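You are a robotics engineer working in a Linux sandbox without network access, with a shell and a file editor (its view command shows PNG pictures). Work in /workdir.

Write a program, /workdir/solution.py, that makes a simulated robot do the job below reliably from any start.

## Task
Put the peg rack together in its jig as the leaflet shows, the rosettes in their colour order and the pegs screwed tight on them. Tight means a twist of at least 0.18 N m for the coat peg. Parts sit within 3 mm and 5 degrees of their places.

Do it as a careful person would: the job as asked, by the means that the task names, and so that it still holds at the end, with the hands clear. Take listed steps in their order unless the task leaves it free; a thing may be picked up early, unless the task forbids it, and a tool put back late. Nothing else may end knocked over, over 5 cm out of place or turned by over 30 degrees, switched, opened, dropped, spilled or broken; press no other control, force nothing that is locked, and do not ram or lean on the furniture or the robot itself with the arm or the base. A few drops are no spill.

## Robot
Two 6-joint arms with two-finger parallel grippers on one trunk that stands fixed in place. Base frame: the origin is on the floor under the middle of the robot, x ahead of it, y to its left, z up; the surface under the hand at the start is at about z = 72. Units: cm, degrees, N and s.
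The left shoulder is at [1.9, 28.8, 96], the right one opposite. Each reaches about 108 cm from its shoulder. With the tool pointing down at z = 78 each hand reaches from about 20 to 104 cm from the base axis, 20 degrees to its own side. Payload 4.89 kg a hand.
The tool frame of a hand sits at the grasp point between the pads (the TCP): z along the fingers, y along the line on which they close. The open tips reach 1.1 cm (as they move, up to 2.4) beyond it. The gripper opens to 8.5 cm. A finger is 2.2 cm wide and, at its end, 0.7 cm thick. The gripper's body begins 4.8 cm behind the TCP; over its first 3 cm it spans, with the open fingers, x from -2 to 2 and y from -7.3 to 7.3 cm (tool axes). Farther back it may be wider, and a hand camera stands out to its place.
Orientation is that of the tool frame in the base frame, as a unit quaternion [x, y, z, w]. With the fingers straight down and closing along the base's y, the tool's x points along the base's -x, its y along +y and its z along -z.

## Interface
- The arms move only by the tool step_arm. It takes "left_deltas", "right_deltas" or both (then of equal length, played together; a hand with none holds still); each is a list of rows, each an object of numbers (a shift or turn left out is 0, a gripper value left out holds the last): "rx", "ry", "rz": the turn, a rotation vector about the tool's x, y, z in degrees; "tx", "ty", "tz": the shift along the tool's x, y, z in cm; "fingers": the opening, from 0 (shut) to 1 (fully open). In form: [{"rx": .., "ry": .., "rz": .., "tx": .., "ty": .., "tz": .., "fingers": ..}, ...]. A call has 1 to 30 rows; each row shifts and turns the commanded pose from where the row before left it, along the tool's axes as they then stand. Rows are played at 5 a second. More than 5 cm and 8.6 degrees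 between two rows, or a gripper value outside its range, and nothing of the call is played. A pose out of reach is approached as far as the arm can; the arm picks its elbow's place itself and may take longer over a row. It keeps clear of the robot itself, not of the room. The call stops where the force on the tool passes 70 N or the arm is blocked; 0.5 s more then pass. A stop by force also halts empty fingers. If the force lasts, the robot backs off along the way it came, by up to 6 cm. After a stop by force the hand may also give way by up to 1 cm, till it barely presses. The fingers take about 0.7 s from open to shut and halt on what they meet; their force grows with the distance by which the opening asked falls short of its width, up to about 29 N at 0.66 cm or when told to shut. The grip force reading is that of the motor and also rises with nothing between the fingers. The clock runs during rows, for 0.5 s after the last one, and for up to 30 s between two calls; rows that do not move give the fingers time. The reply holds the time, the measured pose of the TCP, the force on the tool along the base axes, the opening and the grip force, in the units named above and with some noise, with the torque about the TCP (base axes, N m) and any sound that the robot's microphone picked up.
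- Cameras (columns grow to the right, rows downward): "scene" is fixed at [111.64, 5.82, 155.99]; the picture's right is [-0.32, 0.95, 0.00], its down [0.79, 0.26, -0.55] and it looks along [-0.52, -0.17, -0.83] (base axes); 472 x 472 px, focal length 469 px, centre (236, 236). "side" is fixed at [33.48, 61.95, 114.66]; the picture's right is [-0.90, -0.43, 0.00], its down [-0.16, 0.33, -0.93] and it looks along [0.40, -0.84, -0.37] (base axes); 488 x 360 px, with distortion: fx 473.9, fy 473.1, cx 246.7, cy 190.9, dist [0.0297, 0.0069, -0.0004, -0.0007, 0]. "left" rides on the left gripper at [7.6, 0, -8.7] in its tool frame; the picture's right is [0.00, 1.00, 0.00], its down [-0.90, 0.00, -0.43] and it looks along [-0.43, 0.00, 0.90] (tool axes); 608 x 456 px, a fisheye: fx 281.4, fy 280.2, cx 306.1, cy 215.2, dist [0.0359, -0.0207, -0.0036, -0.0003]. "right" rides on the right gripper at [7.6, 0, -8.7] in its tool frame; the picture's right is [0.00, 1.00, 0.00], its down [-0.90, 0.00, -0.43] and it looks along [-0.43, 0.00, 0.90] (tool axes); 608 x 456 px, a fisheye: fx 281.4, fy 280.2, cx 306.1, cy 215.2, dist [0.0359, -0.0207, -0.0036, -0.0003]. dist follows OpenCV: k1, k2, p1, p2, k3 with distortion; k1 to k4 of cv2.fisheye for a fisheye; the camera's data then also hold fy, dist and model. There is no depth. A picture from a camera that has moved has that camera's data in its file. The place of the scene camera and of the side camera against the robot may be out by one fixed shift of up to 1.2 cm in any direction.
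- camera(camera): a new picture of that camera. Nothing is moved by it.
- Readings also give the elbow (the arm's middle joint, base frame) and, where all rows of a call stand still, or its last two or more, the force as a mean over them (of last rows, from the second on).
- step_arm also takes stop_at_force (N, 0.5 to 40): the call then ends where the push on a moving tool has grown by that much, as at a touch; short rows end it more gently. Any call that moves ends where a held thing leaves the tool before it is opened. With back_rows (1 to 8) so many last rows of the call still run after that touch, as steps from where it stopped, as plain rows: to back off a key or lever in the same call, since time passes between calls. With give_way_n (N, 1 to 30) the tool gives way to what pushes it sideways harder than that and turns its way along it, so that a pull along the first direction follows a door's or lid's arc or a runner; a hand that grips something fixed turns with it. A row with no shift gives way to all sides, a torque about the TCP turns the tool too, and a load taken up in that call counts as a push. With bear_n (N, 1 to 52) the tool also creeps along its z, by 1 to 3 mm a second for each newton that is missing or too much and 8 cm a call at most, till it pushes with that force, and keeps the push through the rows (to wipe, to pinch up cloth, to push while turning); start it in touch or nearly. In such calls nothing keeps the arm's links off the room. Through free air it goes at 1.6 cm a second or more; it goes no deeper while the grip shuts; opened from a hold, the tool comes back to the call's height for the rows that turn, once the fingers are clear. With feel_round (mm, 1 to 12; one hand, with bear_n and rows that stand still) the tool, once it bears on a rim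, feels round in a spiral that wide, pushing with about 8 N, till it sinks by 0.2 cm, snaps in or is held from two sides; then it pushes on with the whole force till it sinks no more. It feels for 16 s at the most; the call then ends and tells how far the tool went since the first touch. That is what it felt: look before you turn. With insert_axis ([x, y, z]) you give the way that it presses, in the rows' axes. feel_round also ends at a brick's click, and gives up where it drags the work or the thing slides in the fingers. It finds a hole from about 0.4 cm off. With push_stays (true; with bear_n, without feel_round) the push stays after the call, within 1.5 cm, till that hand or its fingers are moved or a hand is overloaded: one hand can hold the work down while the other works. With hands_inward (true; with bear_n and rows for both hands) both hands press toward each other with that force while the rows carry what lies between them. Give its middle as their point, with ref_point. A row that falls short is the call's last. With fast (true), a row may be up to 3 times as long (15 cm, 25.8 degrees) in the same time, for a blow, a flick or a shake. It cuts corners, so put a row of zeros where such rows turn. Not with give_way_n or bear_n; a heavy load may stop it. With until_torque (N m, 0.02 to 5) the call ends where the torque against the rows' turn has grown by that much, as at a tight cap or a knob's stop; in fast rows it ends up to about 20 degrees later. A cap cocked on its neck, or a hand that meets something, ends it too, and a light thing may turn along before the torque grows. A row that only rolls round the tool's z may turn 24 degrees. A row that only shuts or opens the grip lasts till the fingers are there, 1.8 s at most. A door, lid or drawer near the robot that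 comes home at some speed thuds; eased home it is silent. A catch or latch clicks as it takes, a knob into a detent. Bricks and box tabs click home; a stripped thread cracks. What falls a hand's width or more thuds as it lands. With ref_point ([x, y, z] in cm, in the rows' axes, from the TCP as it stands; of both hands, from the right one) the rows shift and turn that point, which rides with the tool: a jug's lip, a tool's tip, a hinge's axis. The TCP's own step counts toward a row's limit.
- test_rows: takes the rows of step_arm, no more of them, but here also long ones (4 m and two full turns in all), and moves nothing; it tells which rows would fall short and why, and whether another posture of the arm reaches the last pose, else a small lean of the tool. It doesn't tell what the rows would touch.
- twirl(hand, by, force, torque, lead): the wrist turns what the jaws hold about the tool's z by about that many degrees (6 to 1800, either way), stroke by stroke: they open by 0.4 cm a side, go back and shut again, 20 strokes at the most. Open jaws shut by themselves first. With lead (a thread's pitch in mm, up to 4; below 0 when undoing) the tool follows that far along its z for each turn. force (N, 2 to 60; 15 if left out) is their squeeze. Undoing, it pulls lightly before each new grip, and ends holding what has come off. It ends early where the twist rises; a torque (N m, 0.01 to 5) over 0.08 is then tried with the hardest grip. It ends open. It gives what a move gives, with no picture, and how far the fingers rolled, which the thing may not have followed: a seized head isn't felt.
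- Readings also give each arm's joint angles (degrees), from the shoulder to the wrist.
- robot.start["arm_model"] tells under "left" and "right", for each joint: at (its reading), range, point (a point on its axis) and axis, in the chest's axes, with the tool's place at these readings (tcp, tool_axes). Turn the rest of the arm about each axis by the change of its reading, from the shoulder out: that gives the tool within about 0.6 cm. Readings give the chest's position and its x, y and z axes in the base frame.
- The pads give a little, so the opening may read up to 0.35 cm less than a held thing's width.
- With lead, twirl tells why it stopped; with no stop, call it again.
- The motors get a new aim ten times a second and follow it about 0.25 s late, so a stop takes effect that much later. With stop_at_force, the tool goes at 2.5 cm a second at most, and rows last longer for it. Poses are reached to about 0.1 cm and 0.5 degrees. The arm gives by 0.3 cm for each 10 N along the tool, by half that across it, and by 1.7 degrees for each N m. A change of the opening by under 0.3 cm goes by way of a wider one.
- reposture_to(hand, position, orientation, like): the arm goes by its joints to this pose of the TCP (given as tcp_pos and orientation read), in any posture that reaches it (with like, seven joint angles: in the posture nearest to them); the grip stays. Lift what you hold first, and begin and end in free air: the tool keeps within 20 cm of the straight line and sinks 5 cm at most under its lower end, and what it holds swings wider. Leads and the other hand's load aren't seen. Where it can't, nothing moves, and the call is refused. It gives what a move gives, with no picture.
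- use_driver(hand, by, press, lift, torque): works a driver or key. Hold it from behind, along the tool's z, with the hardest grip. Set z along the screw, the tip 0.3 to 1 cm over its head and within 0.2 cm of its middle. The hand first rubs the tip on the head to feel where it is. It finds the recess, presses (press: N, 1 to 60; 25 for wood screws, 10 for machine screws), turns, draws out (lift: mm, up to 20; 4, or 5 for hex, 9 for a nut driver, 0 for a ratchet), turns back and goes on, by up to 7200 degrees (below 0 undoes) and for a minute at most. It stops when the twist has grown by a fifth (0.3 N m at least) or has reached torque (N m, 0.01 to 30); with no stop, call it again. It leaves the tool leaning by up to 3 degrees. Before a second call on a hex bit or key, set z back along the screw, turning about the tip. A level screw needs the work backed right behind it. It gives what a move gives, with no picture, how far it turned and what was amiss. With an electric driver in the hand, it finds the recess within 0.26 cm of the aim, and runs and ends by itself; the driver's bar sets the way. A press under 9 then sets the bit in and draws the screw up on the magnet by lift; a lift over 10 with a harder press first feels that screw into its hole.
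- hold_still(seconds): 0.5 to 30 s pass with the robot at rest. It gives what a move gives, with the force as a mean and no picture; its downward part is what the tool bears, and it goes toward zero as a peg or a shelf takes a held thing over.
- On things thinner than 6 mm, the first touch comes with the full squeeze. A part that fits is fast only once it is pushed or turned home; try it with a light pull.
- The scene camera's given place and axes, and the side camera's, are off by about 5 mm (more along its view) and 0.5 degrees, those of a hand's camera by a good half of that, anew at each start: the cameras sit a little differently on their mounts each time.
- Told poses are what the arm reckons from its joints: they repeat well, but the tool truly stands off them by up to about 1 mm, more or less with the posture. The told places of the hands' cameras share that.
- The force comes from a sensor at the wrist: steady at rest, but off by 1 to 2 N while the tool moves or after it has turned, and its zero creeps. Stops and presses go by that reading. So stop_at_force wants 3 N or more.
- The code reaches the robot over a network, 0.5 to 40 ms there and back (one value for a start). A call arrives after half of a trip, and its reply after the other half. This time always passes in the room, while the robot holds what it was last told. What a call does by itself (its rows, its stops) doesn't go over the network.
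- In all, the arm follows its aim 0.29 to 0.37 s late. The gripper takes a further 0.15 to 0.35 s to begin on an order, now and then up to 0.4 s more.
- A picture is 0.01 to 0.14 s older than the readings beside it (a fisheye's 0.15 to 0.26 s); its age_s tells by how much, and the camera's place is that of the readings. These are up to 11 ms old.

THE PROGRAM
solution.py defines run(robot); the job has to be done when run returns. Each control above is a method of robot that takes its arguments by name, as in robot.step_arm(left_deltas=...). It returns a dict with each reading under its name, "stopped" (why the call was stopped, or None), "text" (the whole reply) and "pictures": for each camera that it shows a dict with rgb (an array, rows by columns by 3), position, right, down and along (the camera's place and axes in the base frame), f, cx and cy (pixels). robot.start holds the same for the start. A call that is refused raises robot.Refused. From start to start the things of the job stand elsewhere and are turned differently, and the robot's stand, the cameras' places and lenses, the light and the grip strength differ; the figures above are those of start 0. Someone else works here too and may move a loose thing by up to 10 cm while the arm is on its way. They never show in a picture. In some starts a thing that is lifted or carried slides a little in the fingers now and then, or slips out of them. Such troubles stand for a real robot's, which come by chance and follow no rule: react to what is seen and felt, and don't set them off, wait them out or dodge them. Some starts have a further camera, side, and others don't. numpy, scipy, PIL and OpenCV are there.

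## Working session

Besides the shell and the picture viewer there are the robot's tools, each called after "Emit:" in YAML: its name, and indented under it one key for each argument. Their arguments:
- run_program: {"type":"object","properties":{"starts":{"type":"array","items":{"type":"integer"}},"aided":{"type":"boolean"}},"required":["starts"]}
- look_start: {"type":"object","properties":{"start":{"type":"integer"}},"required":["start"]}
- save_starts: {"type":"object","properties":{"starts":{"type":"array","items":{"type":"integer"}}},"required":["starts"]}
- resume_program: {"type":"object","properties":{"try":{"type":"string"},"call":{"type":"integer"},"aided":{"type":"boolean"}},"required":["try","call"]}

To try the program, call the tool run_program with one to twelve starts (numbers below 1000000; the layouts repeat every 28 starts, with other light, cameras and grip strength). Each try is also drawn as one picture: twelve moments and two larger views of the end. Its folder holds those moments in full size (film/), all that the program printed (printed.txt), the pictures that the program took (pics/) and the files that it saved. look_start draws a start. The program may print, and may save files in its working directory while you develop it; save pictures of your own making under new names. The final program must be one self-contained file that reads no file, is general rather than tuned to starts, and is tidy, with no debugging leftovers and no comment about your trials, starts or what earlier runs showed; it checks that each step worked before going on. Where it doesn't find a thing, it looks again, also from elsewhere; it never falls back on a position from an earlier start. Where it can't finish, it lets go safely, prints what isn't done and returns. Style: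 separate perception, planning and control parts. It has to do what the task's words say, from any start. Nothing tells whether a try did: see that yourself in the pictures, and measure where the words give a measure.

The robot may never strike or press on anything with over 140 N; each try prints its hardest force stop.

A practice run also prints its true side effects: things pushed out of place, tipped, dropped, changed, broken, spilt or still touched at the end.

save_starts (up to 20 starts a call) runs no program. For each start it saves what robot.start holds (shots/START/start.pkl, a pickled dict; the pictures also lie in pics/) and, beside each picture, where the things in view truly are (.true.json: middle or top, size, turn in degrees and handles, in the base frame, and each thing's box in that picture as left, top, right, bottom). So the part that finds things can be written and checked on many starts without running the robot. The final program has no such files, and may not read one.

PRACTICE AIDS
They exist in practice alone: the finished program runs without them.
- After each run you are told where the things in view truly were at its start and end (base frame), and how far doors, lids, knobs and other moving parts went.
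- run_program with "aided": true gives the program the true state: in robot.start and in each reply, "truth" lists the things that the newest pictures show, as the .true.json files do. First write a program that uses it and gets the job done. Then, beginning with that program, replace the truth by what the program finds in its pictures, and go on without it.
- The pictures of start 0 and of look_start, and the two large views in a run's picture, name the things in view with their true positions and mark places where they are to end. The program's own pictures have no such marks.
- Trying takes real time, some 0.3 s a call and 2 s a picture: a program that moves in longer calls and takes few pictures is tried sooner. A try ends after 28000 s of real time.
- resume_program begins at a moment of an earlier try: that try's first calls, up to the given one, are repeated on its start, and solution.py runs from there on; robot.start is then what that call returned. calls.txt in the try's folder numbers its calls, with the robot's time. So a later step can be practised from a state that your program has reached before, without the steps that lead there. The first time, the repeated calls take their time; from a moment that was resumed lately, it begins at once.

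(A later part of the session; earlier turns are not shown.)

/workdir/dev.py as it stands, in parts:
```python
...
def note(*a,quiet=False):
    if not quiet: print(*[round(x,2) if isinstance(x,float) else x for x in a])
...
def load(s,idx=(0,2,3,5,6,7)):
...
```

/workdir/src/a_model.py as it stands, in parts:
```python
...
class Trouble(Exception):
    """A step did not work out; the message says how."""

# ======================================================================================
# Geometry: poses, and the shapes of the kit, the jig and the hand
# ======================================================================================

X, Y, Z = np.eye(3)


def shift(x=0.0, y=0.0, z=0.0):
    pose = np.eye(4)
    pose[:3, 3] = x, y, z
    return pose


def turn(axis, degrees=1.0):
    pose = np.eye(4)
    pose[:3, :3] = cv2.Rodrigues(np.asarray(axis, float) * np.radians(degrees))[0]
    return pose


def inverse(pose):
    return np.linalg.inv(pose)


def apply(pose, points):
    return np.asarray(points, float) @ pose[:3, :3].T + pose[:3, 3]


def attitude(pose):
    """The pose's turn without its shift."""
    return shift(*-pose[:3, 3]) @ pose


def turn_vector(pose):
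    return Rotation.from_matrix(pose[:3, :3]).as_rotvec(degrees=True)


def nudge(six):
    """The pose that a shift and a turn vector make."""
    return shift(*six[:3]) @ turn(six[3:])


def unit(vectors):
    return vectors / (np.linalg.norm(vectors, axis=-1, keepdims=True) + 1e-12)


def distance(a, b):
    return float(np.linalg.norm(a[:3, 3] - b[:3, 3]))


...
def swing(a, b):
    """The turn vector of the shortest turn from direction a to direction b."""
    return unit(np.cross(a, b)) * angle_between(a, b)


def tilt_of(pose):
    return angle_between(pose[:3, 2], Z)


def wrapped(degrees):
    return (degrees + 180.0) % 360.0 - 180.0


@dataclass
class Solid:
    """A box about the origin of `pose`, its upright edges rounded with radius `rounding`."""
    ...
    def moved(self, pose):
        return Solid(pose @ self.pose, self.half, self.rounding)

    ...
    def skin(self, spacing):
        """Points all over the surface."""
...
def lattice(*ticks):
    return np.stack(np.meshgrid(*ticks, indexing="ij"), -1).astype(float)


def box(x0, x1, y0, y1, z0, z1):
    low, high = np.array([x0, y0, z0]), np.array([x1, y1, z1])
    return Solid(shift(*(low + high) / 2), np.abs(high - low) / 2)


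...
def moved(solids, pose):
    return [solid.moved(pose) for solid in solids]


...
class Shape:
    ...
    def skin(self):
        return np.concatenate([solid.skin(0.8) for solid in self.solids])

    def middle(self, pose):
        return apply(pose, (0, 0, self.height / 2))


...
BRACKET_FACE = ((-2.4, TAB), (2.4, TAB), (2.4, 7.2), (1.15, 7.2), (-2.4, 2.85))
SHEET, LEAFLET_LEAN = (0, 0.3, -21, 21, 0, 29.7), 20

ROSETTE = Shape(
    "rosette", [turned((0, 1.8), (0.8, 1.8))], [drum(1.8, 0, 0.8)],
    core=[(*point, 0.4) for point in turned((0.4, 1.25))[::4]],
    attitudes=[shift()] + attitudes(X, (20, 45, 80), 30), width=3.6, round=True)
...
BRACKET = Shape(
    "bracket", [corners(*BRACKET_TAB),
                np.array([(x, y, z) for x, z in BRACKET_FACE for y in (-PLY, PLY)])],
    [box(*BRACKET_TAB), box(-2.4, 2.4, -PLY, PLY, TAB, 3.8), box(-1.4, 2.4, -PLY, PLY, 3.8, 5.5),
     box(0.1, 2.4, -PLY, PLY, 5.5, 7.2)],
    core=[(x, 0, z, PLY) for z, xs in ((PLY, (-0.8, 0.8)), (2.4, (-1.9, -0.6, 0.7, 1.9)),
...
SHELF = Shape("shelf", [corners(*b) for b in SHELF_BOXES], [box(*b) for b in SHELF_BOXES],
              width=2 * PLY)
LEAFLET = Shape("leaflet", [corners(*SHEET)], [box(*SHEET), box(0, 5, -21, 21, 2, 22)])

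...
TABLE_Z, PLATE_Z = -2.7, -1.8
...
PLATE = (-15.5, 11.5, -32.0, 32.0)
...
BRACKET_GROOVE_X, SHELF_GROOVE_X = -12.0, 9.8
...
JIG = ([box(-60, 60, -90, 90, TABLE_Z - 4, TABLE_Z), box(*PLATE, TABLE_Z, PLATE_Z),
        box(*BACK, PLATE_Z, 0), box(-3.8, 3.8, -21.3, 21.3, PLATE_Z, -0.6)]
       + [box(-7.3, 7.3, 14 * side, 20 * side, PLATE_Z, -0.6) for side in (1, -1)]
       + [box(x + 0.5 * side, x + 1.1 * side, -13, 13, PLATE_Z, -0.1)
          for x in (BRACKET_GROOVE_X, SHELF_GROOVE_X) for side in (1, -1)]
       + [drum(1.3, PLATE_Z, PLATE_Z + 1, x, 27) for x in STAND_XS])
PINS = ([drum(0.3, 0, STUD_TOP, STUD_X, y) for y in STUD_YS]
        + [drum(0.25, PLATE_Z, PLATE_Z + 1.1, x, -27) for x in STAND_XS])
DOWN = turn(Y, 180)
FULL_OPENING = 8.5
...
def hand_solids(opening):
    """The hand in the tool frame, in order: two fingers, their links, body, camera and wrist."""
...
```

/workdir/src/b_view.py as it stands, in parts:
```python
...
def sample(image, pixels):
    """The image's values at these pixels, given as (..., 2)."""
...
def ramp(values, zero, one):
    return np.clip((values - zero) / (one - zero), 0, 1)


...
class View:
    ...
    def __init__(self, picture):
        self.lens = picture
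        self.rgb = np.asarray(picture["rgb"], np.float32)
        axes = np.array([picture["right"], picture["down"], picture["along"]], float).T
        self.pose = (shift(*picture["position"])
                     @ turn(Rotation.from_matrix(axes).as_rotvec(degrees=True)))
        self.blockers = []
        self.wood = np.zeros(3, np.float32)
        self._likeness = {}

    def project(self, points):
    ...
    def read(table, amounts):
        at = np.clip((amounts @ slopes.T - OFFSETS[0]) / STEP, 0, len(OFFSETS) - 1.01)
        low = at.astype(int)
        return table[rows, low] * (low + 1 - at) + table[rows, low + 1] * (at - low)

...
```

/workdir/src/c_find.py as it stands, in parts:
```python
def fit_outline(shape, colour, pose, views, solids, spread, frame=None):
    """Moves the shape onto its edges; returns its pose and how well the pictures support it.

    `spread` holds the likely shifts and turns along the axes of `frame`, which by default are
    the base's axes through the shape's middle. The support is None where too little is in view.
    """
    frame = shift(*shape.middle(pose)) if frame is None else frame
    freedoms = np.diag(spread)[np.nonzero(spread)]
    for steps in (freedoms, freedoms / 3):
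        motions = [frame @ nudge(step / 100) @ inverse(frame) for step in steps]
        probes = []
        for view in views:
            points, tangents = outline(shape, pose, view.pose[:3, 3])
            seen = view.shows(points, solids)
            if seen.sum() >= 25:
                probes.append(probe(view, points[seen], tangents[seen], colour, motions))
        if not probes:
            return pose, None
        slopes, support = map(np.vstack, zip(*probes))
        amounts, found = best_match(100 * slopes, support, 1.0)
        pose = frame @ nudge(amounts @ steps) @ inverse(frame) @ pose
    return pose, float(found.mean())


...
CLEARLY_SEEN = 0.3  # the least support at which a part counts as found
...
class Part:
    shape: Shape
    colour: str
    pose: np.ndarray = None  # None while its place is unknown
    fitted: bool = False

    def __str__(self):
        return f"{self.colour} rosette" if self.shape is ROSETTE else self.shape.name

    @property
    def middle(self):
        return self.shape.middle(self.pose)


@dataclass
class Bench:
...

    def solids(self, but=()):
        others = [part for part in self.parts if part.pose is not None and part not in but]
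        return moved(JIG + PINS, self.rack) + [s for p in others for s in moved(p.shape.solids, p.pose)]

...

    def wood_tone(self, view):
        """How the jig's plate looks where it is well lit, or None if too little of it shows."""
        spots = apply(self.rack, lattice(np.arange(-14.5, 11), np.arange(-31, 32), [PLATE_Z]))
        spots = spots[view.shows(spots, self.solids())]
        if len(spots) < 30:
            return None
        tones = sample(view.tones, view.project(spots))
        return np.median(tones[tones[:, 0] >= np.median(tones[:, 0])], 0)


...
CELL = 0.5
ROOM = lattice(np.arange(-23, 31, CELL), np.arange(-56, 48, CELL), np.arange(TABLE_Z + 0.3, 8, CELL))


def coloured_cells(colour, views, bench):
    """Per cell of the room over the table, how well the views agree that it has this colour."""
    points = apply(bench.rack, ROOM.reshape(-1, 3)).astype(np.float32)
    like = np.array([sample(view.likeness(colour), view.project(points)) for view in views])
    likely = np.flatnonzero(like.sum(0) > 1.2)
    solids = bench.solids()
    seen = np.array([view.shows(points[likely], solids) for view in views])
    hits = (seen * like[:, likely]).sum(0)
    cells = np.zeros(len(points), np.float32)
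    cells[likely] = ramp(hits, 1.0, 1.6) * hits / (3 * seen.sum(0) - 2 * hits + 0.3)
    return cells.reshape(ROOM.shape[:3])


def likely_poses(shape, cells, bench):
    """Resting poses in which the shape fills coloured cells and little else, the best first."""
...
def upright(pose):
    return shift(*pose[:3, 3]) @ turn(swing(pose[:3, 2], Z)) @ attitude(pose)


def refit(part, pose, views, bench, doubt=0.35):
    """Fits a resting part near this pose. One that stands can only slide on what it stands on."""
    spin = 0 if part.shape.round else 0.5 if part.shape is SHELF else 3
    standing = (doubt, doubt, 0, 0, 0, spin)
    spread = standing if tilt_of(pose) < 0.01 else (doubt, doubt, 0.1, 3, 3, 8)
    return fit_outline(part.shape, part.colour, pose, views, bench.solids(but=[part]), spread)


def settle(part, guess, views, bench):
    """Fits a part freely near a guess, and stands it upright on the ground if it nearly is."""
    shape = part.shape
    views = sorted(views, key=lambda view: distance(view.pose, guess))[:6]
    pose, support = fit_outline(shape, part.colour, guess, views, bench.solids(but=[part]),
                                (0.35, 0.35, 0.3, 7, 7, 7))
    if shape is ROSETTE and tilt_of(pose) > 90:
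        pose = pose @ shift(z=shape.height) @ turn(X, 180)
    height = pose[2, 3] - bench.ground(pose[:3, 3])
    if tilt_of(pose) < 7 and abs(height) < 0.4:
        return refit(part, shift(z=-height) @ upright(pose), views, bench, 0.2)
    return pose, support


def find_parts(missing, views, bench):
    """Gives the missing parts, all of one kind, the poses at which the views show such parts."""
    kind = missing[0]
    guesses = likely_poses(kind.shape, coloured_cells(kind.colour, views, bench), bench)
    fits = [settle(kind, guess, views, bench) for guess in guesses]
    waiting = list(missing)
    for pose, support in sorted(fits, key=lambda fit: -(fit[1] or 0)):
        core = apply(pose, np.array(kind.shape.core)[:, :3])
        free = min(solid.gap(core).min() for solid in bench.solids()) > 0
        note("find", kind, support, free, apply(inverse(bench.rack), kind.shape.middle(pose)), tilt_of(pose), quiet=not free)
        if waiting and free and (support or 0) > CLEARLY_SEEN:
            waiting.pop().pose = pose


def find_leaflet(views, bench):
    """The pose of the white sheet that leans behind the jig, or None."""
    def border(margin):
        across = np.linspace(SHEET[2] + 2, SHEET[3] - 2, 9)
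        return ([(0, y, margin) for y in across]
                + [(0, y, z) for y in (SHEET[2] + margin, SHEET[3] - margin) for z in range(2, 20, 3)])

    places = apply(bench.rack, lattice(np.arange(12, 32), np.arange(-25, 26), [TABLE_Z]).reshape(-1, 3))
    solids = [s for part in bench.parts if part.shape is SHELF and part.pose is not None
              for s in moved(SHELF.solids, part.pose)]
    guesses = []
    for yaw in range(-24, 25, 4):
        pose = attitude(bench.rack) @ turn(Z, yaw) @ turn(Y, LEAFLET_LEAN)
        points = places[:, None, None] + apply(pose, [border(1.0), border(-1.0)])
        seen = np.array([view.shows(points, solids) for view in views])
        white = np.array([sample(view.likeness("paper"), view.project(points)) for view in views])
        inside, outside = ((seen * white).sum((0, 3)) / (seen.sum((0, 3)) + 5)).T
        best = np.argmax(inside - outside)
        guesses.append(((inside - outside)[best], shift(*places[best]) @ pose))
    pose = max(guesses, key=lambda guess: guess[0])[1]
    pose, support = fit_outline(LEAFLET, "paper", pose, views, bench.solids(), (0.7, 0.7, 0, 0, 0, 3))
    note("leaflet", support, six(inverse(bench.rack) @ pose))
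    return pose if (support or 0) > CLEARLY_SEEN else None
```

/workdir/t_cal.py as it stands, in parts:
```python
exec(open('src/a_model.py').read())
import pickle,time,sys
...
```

View /workdir/tmp/a.png

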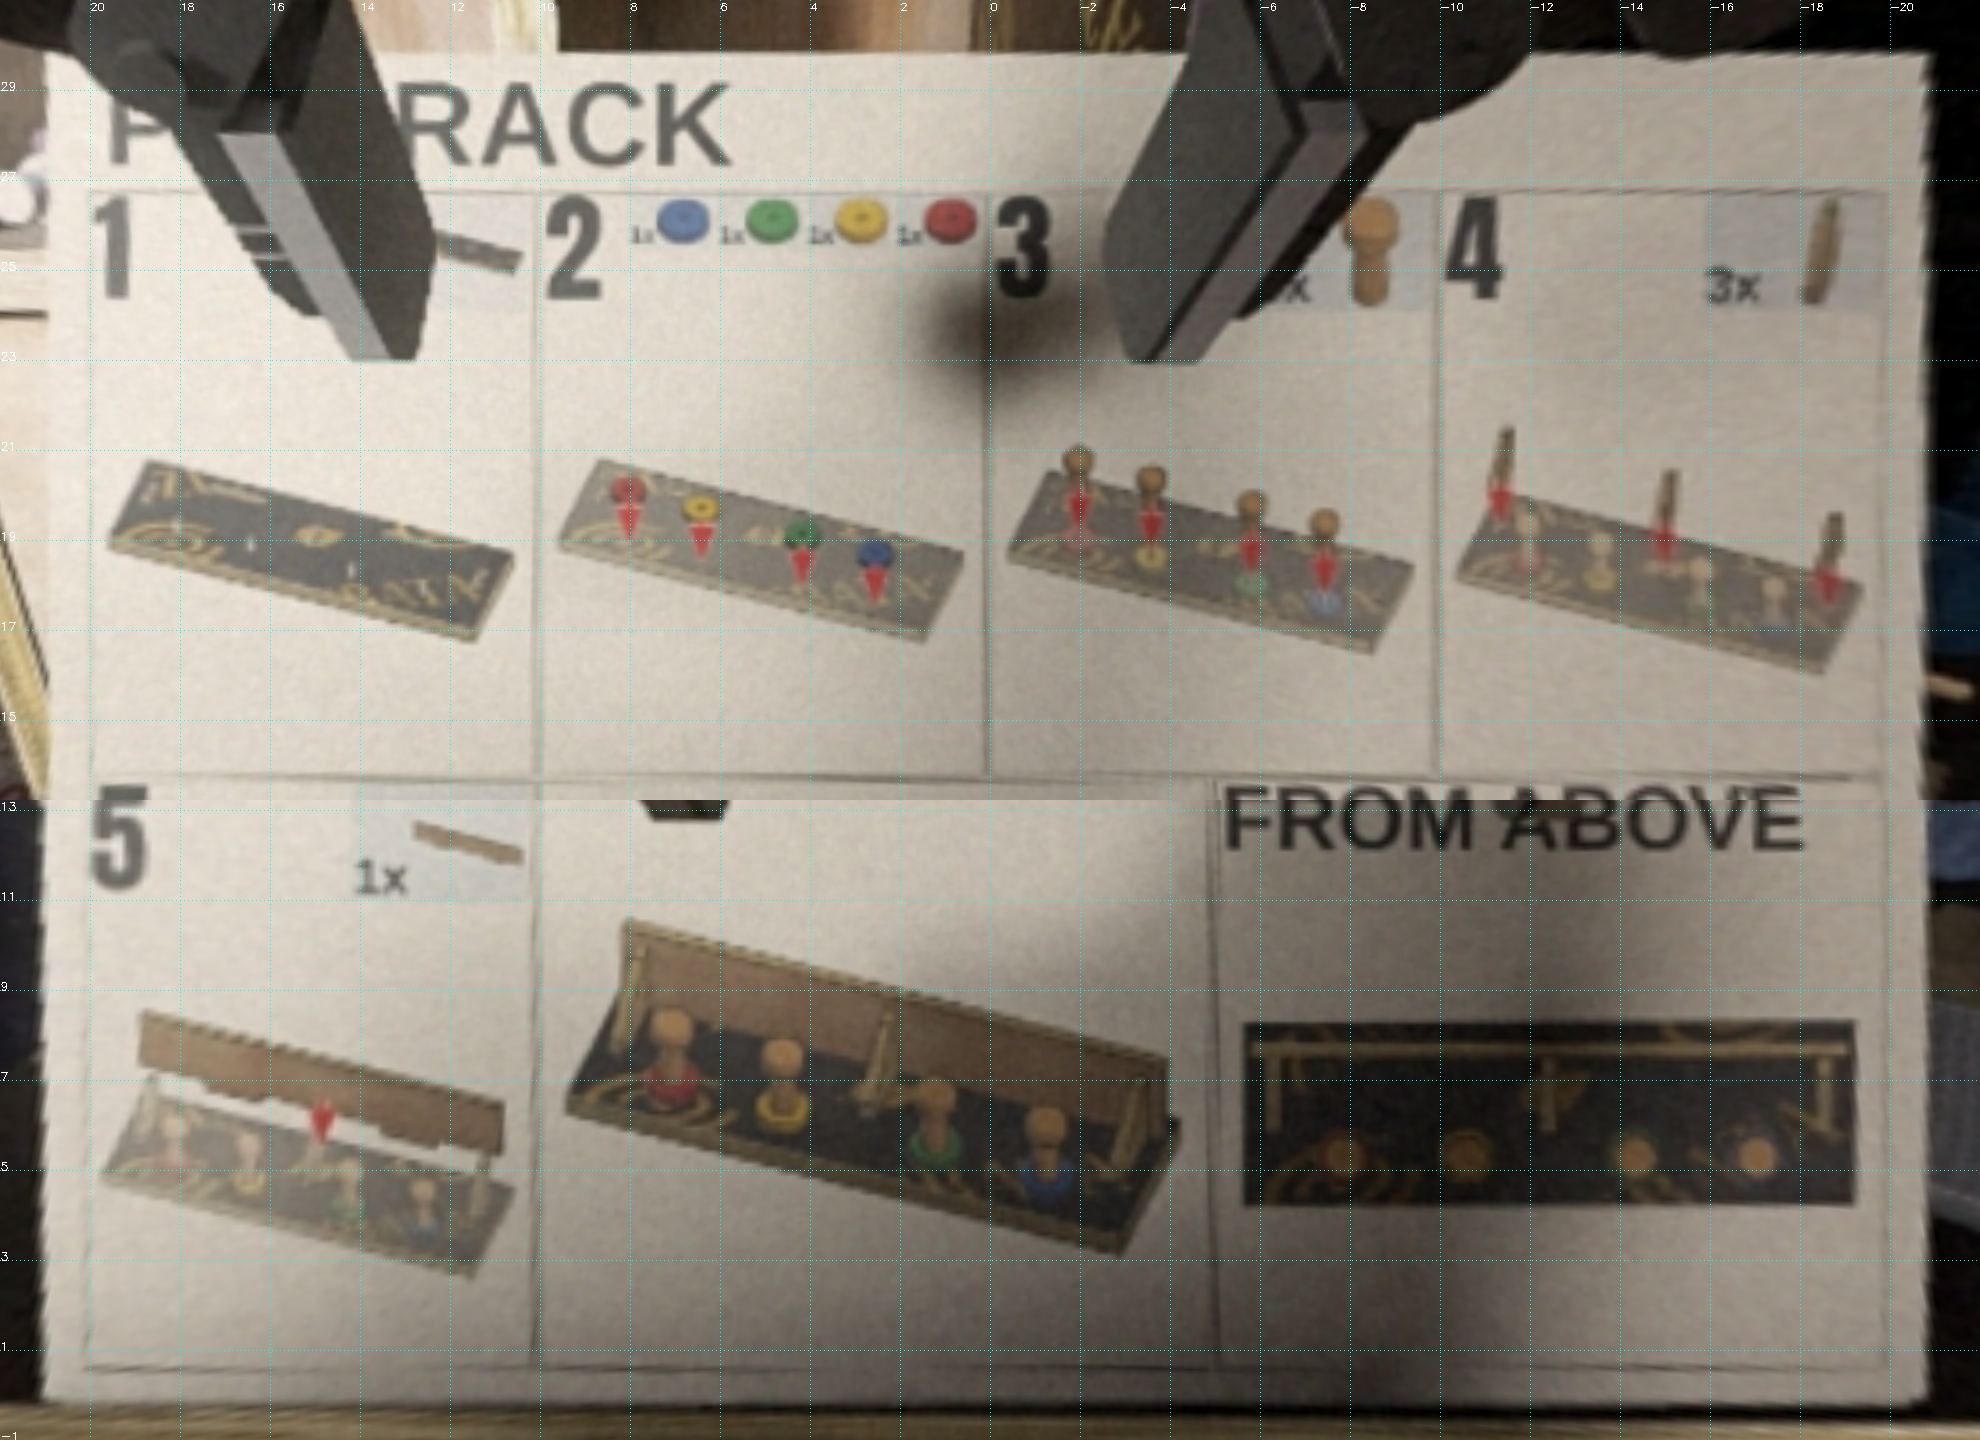

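```bash
cd /workdir && python3 - <<'EOF'
s=open('src/a_model.py').read()
s=s.replace("SHEET, LEAFLET_LEAN = (0, 0.3, -21, 21, 0, 29.7), 20",'''SHEET, SHEET_LEAN, SHEET_FOOT = (0, 0.3, -21, 21, 0, 29.7), 22, 0.73
SHEET_ROSETTES = np.array([(0, 8.05, 20.1), (0, 6.4, 19.7), (0, 4.2, 19.15), (0, 2.55, 18.7)])''')
s=s.replace("[box(*SHEET), box(0, 5, -21, 21, 2, 22)]","[box(0, 3, -21.3, 21.3, -0.8, 30)]")
open('src/a_model.py','w').write(s)
s=open('src/c_find.py').read()
s=s.replace("    return pose, float(found.mean())\n","    return pose, float(found.sum() / (len(found) + 10 * len(probes)))\n")
a=s.index("    def solids(self, but=()):"); b=s.index("    def wood_tone")
s=s[:a]+'''    def things(self, but=()):
        """The solids of all the parts whose places are known."""
        return [solid for part in self.parts if part.pose is not None and part not in but
                for solid in moved(part.shape.solids, part.pose)]

    def solids(self, but=()):
        return moved(JIG + PINS, self.rack) + self.things(but)

    def loose(self):
        return [part for part in self.parts if not part.fitted and part.shape is not LEAFLET]

    def ground(self, points):
        """The height of the table, jig or back under each point."""
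        flat = apply(inverse(self.rack), points)[..., :2]
        index = np.clip(np.rint((flat + 40) * 10).astype(int), 0, 799)
        return jig_heights()[index[..., 0], index[..., 1]] + self.rack[2, 3]

'''+s[b:]
s=s.replace('''@dataclass
class Bench:''','''@lru_cache
def jig_heights():
    """A map of the jig's heights round the rack, in steps of a millimetre."""
    flat = lattice(np.arange(800), np.arange(800)) / 10 - 40
    return np.max([np.where((np.abs(flat - solid.pose[:2, 3]) < solid.half[:2]).all(-1),
                            solid.pose[2, 3] + solid.half[2], TABLE_Z) for solid in JIG], 0)


@dataclass
class Bench:''')
s=s.replace("np.arange(-23, 31, CELL), np.arange(-56, 48, CELL)","np.arange(-23, 31, CELL), np.arange(-56, 52, CELL)")
s=s.replace('''def coloured_cells(colour, views, bench):
    """Per cell of the room over the table, how well the views agree that it has this colour."""
    points = apply(bench.rack, ROOM.reshape(-1, 3)).astype(np.float32)
''','''def coloured_cells(colour, views, bench, area):
    """Per cell of the room over the table, how well the views agree that it has this colour."""
    within = area.gap(apply(bench.rack, ROOM)) < 0
    points = apply(bench.rack, ROOM[within])
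''').replace('''    cells = np.zeros(len(points), np.float32)
    cells[likely] = ramp(hits, 1.0, 1.6) * hits / (3 * seen.sum(0) - 2 * hits + 0.3)
    return cells.reshape(ROOM.shape[:3])
''','''    cells = np.zeros(within.shape, np.float32)
    cells.flat[np.flatnonzero(within)[likely]] = (ramp(hits, 1.0, 1.6) * hits
                                                  / (3 * seen.sum(0) - 2 * hits + 0.3))
    return cells
''')
a=s.index("def settle("); b=s.index("def find_leaflet")
s=s[:a]+'''def settle(part, guess, views, bench):
    """Fits a part freely near a guess; where it may as well stand upright, it is taken to."""
    shape = part.shape
    views = sorted(views, key=lambda view: distance(view.pose, guess))[:6]
    pose, support = fit_outline(shape, part.colour, guess, views, bench.solids(but=[part]),
                                (0.35, 0.35, 0.3, 7, 7, 7))
    if support is None:
        return pose, 0.0
    if shape is ROSETTE and tilt_of(pose) > 90:
        pose = pose @ shift(z=shape.height) @ turn(X, 180)
    height = pose[2, 3] - bench.ground(pose[:3, 3])
    if tilt_of(pose) < 15 and abs(height) < 0.5:
        standing, as_standing = refit(part, shift(z=-height) @ upright(pose), views, bench, 0.25)
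        if (as_standing or 0) > 0.88 * support:
            return standing, max(as_standing, support) + 0.02
    return pose, support


def find_parts(missing, views, bench, area):
    """Gives the missing parts, all of one kind, the poses at which the views show such parts."""
    kind = missing[0]
    guesses = likely_poses(kind.shape, coloured_cells(kind.colour, views, bench, area), bench)
    fits = [settle(kind, guess, views, bench) for guess in guesses]
    waiting = list(missing)
    for pose, support in sorted(fits, key=lambda fit: -fit[1]):
        core = apply(pose, np.array(kind.shape.core)[:, :3])
        free = min(solid.gap(core).min() for solid in moved(JIG, bench.rack) + bench.things()) > 0
        note("find", kind, support, apply(inverse(bench.rack), kind.shape.middle(pose)), tilt_of(pose), quiet=not free or support < 0.22)
        if waiting and free and support > CLEARLY_SEEN:
            waiting.pop().pose = pose


def find_shelf(shelf, views, bench):
    """Gives the shelf its pose, if the views show it standing somewhere along its groove."""
    fits = [refit(shelf, bench.rack @ shift(SHELF_GROOVE_X, y, PLATE_Z), views, bench)
            for y in (0, -1, 1)]
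    pose, support = max(fits, key=lambda fit: fit[1] or 0)
    note("find shelf", support, six(inverse(bench.rack) @ pose))
    if (support or 0) > CLEARLY_SEEN:
        shelf.pose = pose


'''+s[b:]
s=s.replace("lattice(np.arange(12, 32), np.arange(-25, 26), [TABLE_Z]).reshape(-1, 3))","lattice(range(12, 30), range(-22, 26), [TABLE_Z + SHEET_FOOT]))\n    places = places.reshape(-1, 3)").replace("LEAFLET_LEAN","SHEET_LEAN").replace("range(-24, 25, 4)","range(-20, 21, 5)")
s+='''

HUES = {"red": 8, "yellow": 75, "green": 138, "blue": -125}


def read_colour_order(view, leaflet):
    """The rosettes' colours in the leaflet's second step, from left to right, or None."""
    shifts = lattice([0], np.arange(-1, 1.01, 0.1), np.arange(-1, 1.01, 0.1)).reshape(-1, 1, 1, 3)
    spot = lattice([0], (-0.2, 0, 0.2), (-0.1, 0.1)).reshape(-1, 3)
    points = apply(leaflet, shifts + SHEET_ROSETTES[:, None] + spot)
    paper = sample(view.tones, view.project(apply(leaflet, SHEET_ROSETTES - 3.5 * Z))).mean(0)
    _, red, yellow = (sample(view.tones, view.project(points)).mean(2) - paper).T
    tint = red + 1j * (yellow + 1.05 * red)
    match = {colour: np.abs(tint) * ramp(np.abs(wrapped(np.angle(tint, deg=True) - hue)), 35, 15)
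             for colour, hue in HUES.items()}
    ranked = sorted((np.min([match[colour][i] for i, colour in enumerate(order)], 0).max(), order)
                    for order in itertools.permutations(HUES))
    (second, _), (first, order) = ranked[-2:]
    note("order", float(first), float(second), order)
    return order if first > max(0.1, 1.5 * second) else None
'''
open('src/c_find.py','w').write(s)

open('src/d_plan.py','w').write('''

# ======================================================================================
# Planning: what the arms reach, which grip to use, and which way to go
# ======================================================================================

SIDES = {"left": 1, "right": -1}
HOVER = 5.5  # how far over a part the hand stops to look at it


class Chain:
    """The joints of one arm."""

    def __init__(self, model, chest):
        self.real = np.linalg.norm(model["axis"], axis=1) > 0.5
        self.points = apply(chest, np.array(model["point"])[self.real])
        self.axes = unit(np.array(model["axis"])[self.real] @ chest[:3, :3].T)
        self.rest = np.array(model["at"])[self.real]
        self.low, self.high = np.array(model["range"])[self.real].T
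        self.tool = chest @ pose_of(model["tcp"], model["tool_axes"])
        self.roll_sign = np.sign(self.axes[-1] @ self.tool[:3, 2])

    def forward(self, angles):
        """The tool's pose, and a point on each joint's axis with that axis."""
        pose, points, axes = shift(), [], []
        for point, axis, angle in zip(self.points, self.axes, angles - self.rest):
            points.append(apply(pose, point))
            axes.append(pose[:3, :3] @ axis)
            pose = pose @ shift(*point) @ turn(axis, angle) @ shift(*-point)
        return pose @ self.tool, np.array(points), np.array(axes)

    def solve(self, goal):
        """The joint angles for a pose of the tool, in the starting posture, or None."""
        angles = self.rest.copy()
        for _ in range(16):
            pose, points, axes = self.forward(angles)
            across = pose[:3, :2]
            error = np.r_[goal[:3, 3] - pose[:3, 3], swing(pose[:3, 2], goal[:3, 2]) @ across]
            if np.abs(error).max() < 0.05:
                roll = turn_vector(inverse(pose) @ goal)[2]
                angles[-1] = wrapped(angles[-1] + self.roll_sign * roll)
                return angles
            rates = np.hstack([np.radians(np.cross(axes, pose[:3, 3] - points)), axes @ across])[:-1]
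            step = np.linalg.solve(rates @ rates.T + 1e-4 * np.eye(5), rates @ error)
            angles[:-1] += step * min(1, 20 / np.abs(step).max())
        return None

    def strain(self, angles):
        """Zero for an easy posture, more near the joints' limits, and infinite at them."""
        if angles is None:
            return np.inf
        elbow, wrist = angles[2], angles[4]
        spare = min(np.min(angles - self.low), np.min(self.high - angles), elbow - 8,
                    abs(wrist) - 15, 165 - abs(wrist))
        return np.inf if spare < 8 else max(0.0, 25 - spare) / 8


def between(start, end, stride, roll=0.0):
    """Poses along the straight line to `end`, a row apart; `roll` says which way round to turn."""
    rest = turn_vector(inverse(start) @ end @ turn(Z, -roll))
    turning = np.hypot(np.hypot(*rest[:2]), rest[2] + roll)
    count = int(np.ceil(max(distance(start, end) / stride, turning / 8.2) - 1e-6))
    return [shift(*(end - start)[:3, 3] * share) @ start @ turn(rest, share) @ turn(Z, roll * share)
            for share in np.arange(1, count + 1) / max(count, 1)]


@lru_cache
def hand_skin(opening):
    """Points on the fingers, and points on the rest of the hand."""
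    solids = hand_solids(opening)
    return (np.concatenate([solid.skin(0.6) for solid in solids[:2]]),
            np.concatenate([solid.skin(1.4) for solid in solids[2:]]))


def clearance(points, solids, enough=3.0):
    """The least gap between the points and the solids, counted up to `enough`."""
    least = enough
    for solid in solids:
        near = np.abs(points - solid.pose[:3, 3]) < np.abs(solid.pose[:3, :3]) @ solid.half + enough
        least = solid.gap(points[near.all(1)]).min(initial=least)
    return least


def cheapest(options, surcharge):
    """The best of the (cost, option) pairs; the surcharge is only worked out where it matters."""
    best = (np.inf, None)
    for cost, option in sorted(options, key=lambda pair: pair[0]):
        if cost >= best[0]:
            break
        best = min(best, (cost + surcharge(option), option), key=lambda pair: pair[0])
    return best


def grips(shape, pose):
    """Ways to hold a part at this pose: their cost, and the tool's pose in the part's frame."""
    def grip(point, spin, lean, depth):
        return shift(*point) @ turn(Z, spin) @ turn(Y, lean) @ DOWN @ shift(z=-depth)

    if shape is BRACKET:
        return [(abs(lean) / 30, grip((0.8, 0, 5.2), spin, lean, 1.2))
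                for spin in (0, 180) for lean in range(-45, 46, 15)]
    if shape is SHELF:
        return [(abs(y) / 3, grip((0, y, 6.6), spin, lean, 1.0))
                for y in (0, 2.6, -2.6, 4, -4, 6, -6) for spin in (90, -90) for lean in range(-48, 49, 12)]
    up = pose[2, :3]
    level = np.degrees(np.arctan2(up[1], up[0]))  # the spin at which the fingers close level
    standing = tilt_of(pose) < 8
    spins = range(0, 360, 15) if standing else (level, level + 180)
    if shape is ROSETTE:
        return [(abs(lean) / 30, grip((0, 0, 0.4), spin, lean, depth) )
                for spin in spins for lean in ((0,) if standing else range(-90, 91, 15))
                for depth in ((2.05,) if standing else (2.05, 2.4))]
    return [(depth - 1, grip((0, 0, 4.65), spin, lean, depth))
            for spin in spins for lean in ((0,) if standing else range(-80, 81, 10))
            for depth in ((1.0,) if standing else (1.0, 1.45, 1.8))]


@dataclass
class Transfer:
    """One hand takes a part and brings it to a goal."""
    hand: str
    grip: np.ndarray  # the tool's pose in the part's frame
    goal: np.ndarray
    final: bool  # whether the goal is the part's place, or a spot to take it up from anew


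SET_DOWN_SPOTS = ([(1.5, y * side, 0) for y in (3, 9.5, 14.5) for side in (1, -1)]
                  + [(x, y, PLATE_Z) for x in (-8, 4) for y in (23.5, -24, -30)])


class Planner:
    def __init__(self, chains, bench):
        self.chains, self.bench = chains, bench
        self.known = {}

    def risk(self, hand, tool, opening, part=None):
        """The cost of a pose of the tool by reach and by nearness to things; infinite if barred."""
        chain, rack = self.chains[hand], self.bench.rack
        fingers, rest = (apply(tool, points) for points in hand_skin(opening))
        things = moved(PINS, rack) + self.bench.things(but=[part])
        gap = min(clearance(fingers, things), clearance(rest, things + moved(JIG, rack)) - 0.2)
        if gap < 0.1 or clearance(fingers, moved(JIG, rack)) < 0.04:
            return np.inf
        angles = chain.solve(tool)
        strain = max(chain.strain(angles), chain.strain(chain.solve(shift(z=HOVER) @ tool)))
        if strain == np.inf or clearance(chain.forward(angles)[1][3:], self.bench.solids(), 9) < 9:
            return np.inf
        local = apply(inverse(rack), rest)
        off_jig = local[np.abs(local[:, 1]) > PLATE[3] + 8, 2]  # where unknown things may stand
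        return (strain + 2 * max(0.0, 1.5 - gap) ** 2
                + 0.5 * max(0.0, TABLE_Z + 7 - off_jig.min(initial=np.inf)))

    def _best(self, part, pose, goals, final, onward=lambda goal: 0.0):
        """The cheapest transfer of a part from this pose to one of the goals, with its cost."""
        shape, home = part.shape, attitude(self.bench.rack) @ DOWN

        def effort(tool):
            return ((180 - tilt_of(tool)) / 40) ** 2 + (1 - tool[:3, 0] @ home[:3, 0]) / 3

        def risk(hand, tool):
            key = (hand, *np.round(tool, 2).flat)
            if key not in self.known:
                self.known[key] = self.risk(hand, tool, shape.opening, part)
            return self.known[key]

        def surcharge(transfer):
            cost = 0.0
            for end in (pose, transfer.goal):
                cost += risk(transfer.hand, end @ transfer.grip)
                if cost == np.inf:
                    return cost
            return cost + onward(transfer.goal)

        options = []
        for cost, grip in grips(shape, pose):
            taking = pose @ grip
            if tilt_of(taking) < 110 or (final and shape.round and tilt_of(grip) < 179):
                continue
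            facing = np.degrees(np.arctan2(grip[0, 1], grip[1, 1]))
            for goal, spin in itertools.product(goals, range(0, 360, 30) if shape.round else (0,)):
                goal = goal @ turn(Z, (spin + facing) * shape.round)
                ends = apply(inverse(self.bench.rack), [pose[:3, 3], goal[:3, 3]])
                total = cost + effort(taking) + effort(goal @ grip) + distance(pose, goal) / 30
                options += [(total - side * ends[:, 1].sum() / 100, Transfer(hand, grip, goal, final))
                            for hand, side in SIDES.items()]
        return cheapest(options, surcharge)

    def transfer(self, part, place):
        """The next transfer toward a part's place, with its cost: straight there if possible."""
        self.known = {}
        direct = self._best(part, part.pose, [place], True)
        if direct[0] < 5:
            return direct

        @lru_cache
        def onward(index):
            return 3 + self._best(part, spots[index], [place], True)[0]

        spots = self.free_spots(part)
        by_spot = self._best(part, part.pose, spots, False,
                             lambda goal: onward(np.argmin([distance(goal, spot) for spot in spots])))
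        return min(direct, by_spot, key=lambda pair: pair[0])

    def free_spots(self, part):
        """Poses in which a part can be set down for the time being."""
        rack, shape = self.bench.rack, part.shape
        if shape is SHELF:
            return [rack @ shift(SHELF_GROOVE_X, 0, PLATE_Z)]
        if shape is BRACKET:
            spots = [shift(BRACKET_GROOVE_X, y, PLATE_Z) @ turn(Z, -90) for y in (0, 9, -9)]
        else:
            spots = [shift(*spot) for spot in SET_DOWN_SPOTS]
        things = moved(PINS, rack) + self.bench.things(but=[part])
        return [rack @ s for s in spots if clearance(apply(rack @ s, shape.skin), things) > 1.0]

    def route(self, hand, start, end, opening, load=None, stride=4.0):
        """The poses of the lowest way to `end` on which the hand and its load keep clear."""
        chain = self.chains[hand]
        points = np.concatenate(hand_skin(round(opening, 1)))
        if load:
            points = np.vstack([points, apply(inverse(start) @ load.pose, load.shape.skin)])
        solids = self.bench.solids(but=[load])
        first, last = chain.solve(start), chain.solve(end)
        if last is None:
            raise Trouble(f"the {hand} hand does not reach that far")
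        roll = 0.0 if first is None else chain.roll_sign * (last[-1] - first[-1])
        for height in min(start[2, 3], end[2, 3]) + np.arange(0, 30, 1.0):
            up, over = (shift(z=max(0.0, height - pose[2, 3])) @ pose for pose in (start, end))
            if all(clearance(apply(pose, points), solids, 1.2) >= 1.2
                   for pose in between(up, over, 1.5, roll)):
                return (between(start, up, stride) + between(up, over, stride, roll)
                        + between(over, end, stride / 2))
        raise Trouble(f"there is no clear way for the {hand} hand")

    def viewpoint(self, hand, x, y, z, yaw=0.0, pitch=0.0):
        """A pose to look from, given in the rack's frame; drawn toward the robot if need be."""
        pose = self.bench.rack @ shift(x, y, z) @ turn(Z, yaw) @ turn(Y, -pitch) @ DOWN
        homeward = unit((self.chains[hand].points[0] - pose[:3, 3]) * (1, 1, 0))
        for back in range(0, 60, 3):
            if self.risk(hand, shift(*back * homeward) @ pose, FULL_OPENING) < 1.0:
                return shift(*back * homeward) @ pose
        raise Trouble(f"the {hand} hand finds no place to look from")

    def standby(self, hand, poses):
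        """Where an idle hand keeps clear of the other hand at these poses, and watches it."""
        side, to_rack = SIDES[hand], inverse(self.bench.rack)
        taken = max(side * apply(to_rack @ pose, (0, 0, z))[1] for pose in poses for z in (0, -25))
        return self.viewpoint(hand, -10, side * max(taken + 26, 16), 15, -55 * side, 15)
''')
s=open('src/a_model.py').read()
s=s.replace('''def inverse(pose):''','''def pose_of(position, axes):
    """The pose at this position whose x, y and z axes are given."""
    return shift(*position) @ turn(Rotation.from_matrix(np.transpose(axes)).as_rotvec(degrees=True))


def inverse(pose):''').replace('''    def middle(self, pose):''','''    @property
    def opening(self):
        """How far the fingers open to go round it."""
        return self.width + 1.8

    def middle(self, pose):''')
open('src/a_model.py','w').write(s)
s=open('src/b_view.py').read()
a=s.index('        axes = np.array([picture["right"]'); b=s.index("        self.blockers = []")
s=s[:a]+'        self.pose = pose_of(picture["position"], [picture[k] for k in ("right", "down", "along")])\n'+s[b:]
open('src/b_view.py','w').write(s)
EOF
cat runs/007_start0/printed.txt | cut -c1-420 | grep -v "^shot\| go " | head -24; ls runs/007_start0/pics | head -5; df -h . | tail -1
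```

```text
>>  clock: 17.1 | tcp_pos: [70.69, -21.48, 77.16] | orientation: [0.0, 1.0, 0.0, 0.0] | contact_force: [0.0, -0.5, 1.8] | moment: [0.12, 0.01, 0.0] | grip_width: 3.6 | gripper_force: 28.9
>>  clock: 31.2 | tcp_pos: [74.95, -36.64, 78.53] | orientation: [0.001, 1.0, 0.0, 0.0] | contact_force: [-0.4, 0.2, 0.4] | mean force: [-0.34, 0.03, 0.24] | moment: [-0.02, -0.06, 0.01] | grip_width: 2.75 | gripper_force: 28.7
STOP stopped in row 13 (right hand): the force on the tool changed by as much as was asked; the commanded pose now lies on the row's line, as far along as the tool got
>>  clock: 40.3 | tcp_pos: [70.72, -21.55, 81.52] | orientation: [0.001, 1.0, 0.001, 0.0] | contact_force: [-0.7, -0.9, 0.1] | moment: [0.13, -0.1, -0.01] | grip_width: 2.75 | gripper_force: 28.7 | stopped in row 13 (right hand): the force on the tool changed by as much as was asked; the commanded pose now lies on the row's line, as far along as the tool got
STOP stopped in row 3 (right hand): it sank and bears again, or is held from two sides; the commanded pose is now the measured one
>>  clock: 46.4 | tcp_pos: [70.71, -21.62, 81.51] | orientation: [0.001, 1.0, 0.002, 0.008] | contact_force: [0.9, 0.8, -1.4] | mean force: [-1.23, -0.4, 7.14] | moment: [-0.06, -0.14, -0.01] | grip_width: 2.75 | gripper_force: 28.8 | the right tool went since the first touch: [-0.03, -0.05, -0.02] | stopped in row 3 (right hand): it sank and bears again, or is held from two sides; the commanded pose is now the measu
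>> twirl clock: 77.2 | tcp_pos: [70.64, -21.61, 81.52] | orientation: [-0.001, 1.0, 0.002, 0.007] | contact_force: [-0.4, -0.1, -0.5] | mean force: [-0.15, -0.07, -0.48] | moment: [-0.01, -0.04, 0.01] | grip_width: 4.08 | gripper_force: 0.0 | fingers rolled: 360.0 | strokes: 4
>> twirl clock: 109.0 | tcp_pos: [70.67, -21.62, 81.43] | orientation: [-0.002, 1.0, 0.01, 0.006] | contact_force: [-0.5, 0.0, -0.7] | mean force: [-0.58, 0.21, -0.56] | moment: [-0.01, -0.09, 0.01] | grip_width: 4.08 | gripper_force: 0.0 | fingers rolled: 360.0 | strokes: 4
>> twirl clock: 140.3 | tcp_pos: [70.76, -21.67, 81.38] | orientation: [0.0, 1.0, 0.017, 0.006] | contact_force: [-0.4, -0.3, -0.7] | mean force: [-0.58, -0.01, -0.54] | moment: [0.04, -0.07, -0.01] | grip_width: 4.08 | gripper_force: 0.0 | fingers rolled: 360.0 | strokes: 4
>> twirl clock: 172.6 | tcp_pos: [70.71, -21.68, 81.34] | orientation: [-0.002, 1.0, 0.022, 0.004] | contact_force: [-0.6, -0.2, 0.2] | mean force: [-0.68, -0.3, -0.05] | moment: [-0.01, -0.08, -0.01] | grip_width: 4.13 | gripper_force: 0.1 | fingers rolled: 360.0 | strokes: 4
000_left.json
000_left.png
000_right.json
000_right.png
000_scene.json
/dev/vda        252G  1.8G   80G   3% /
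```

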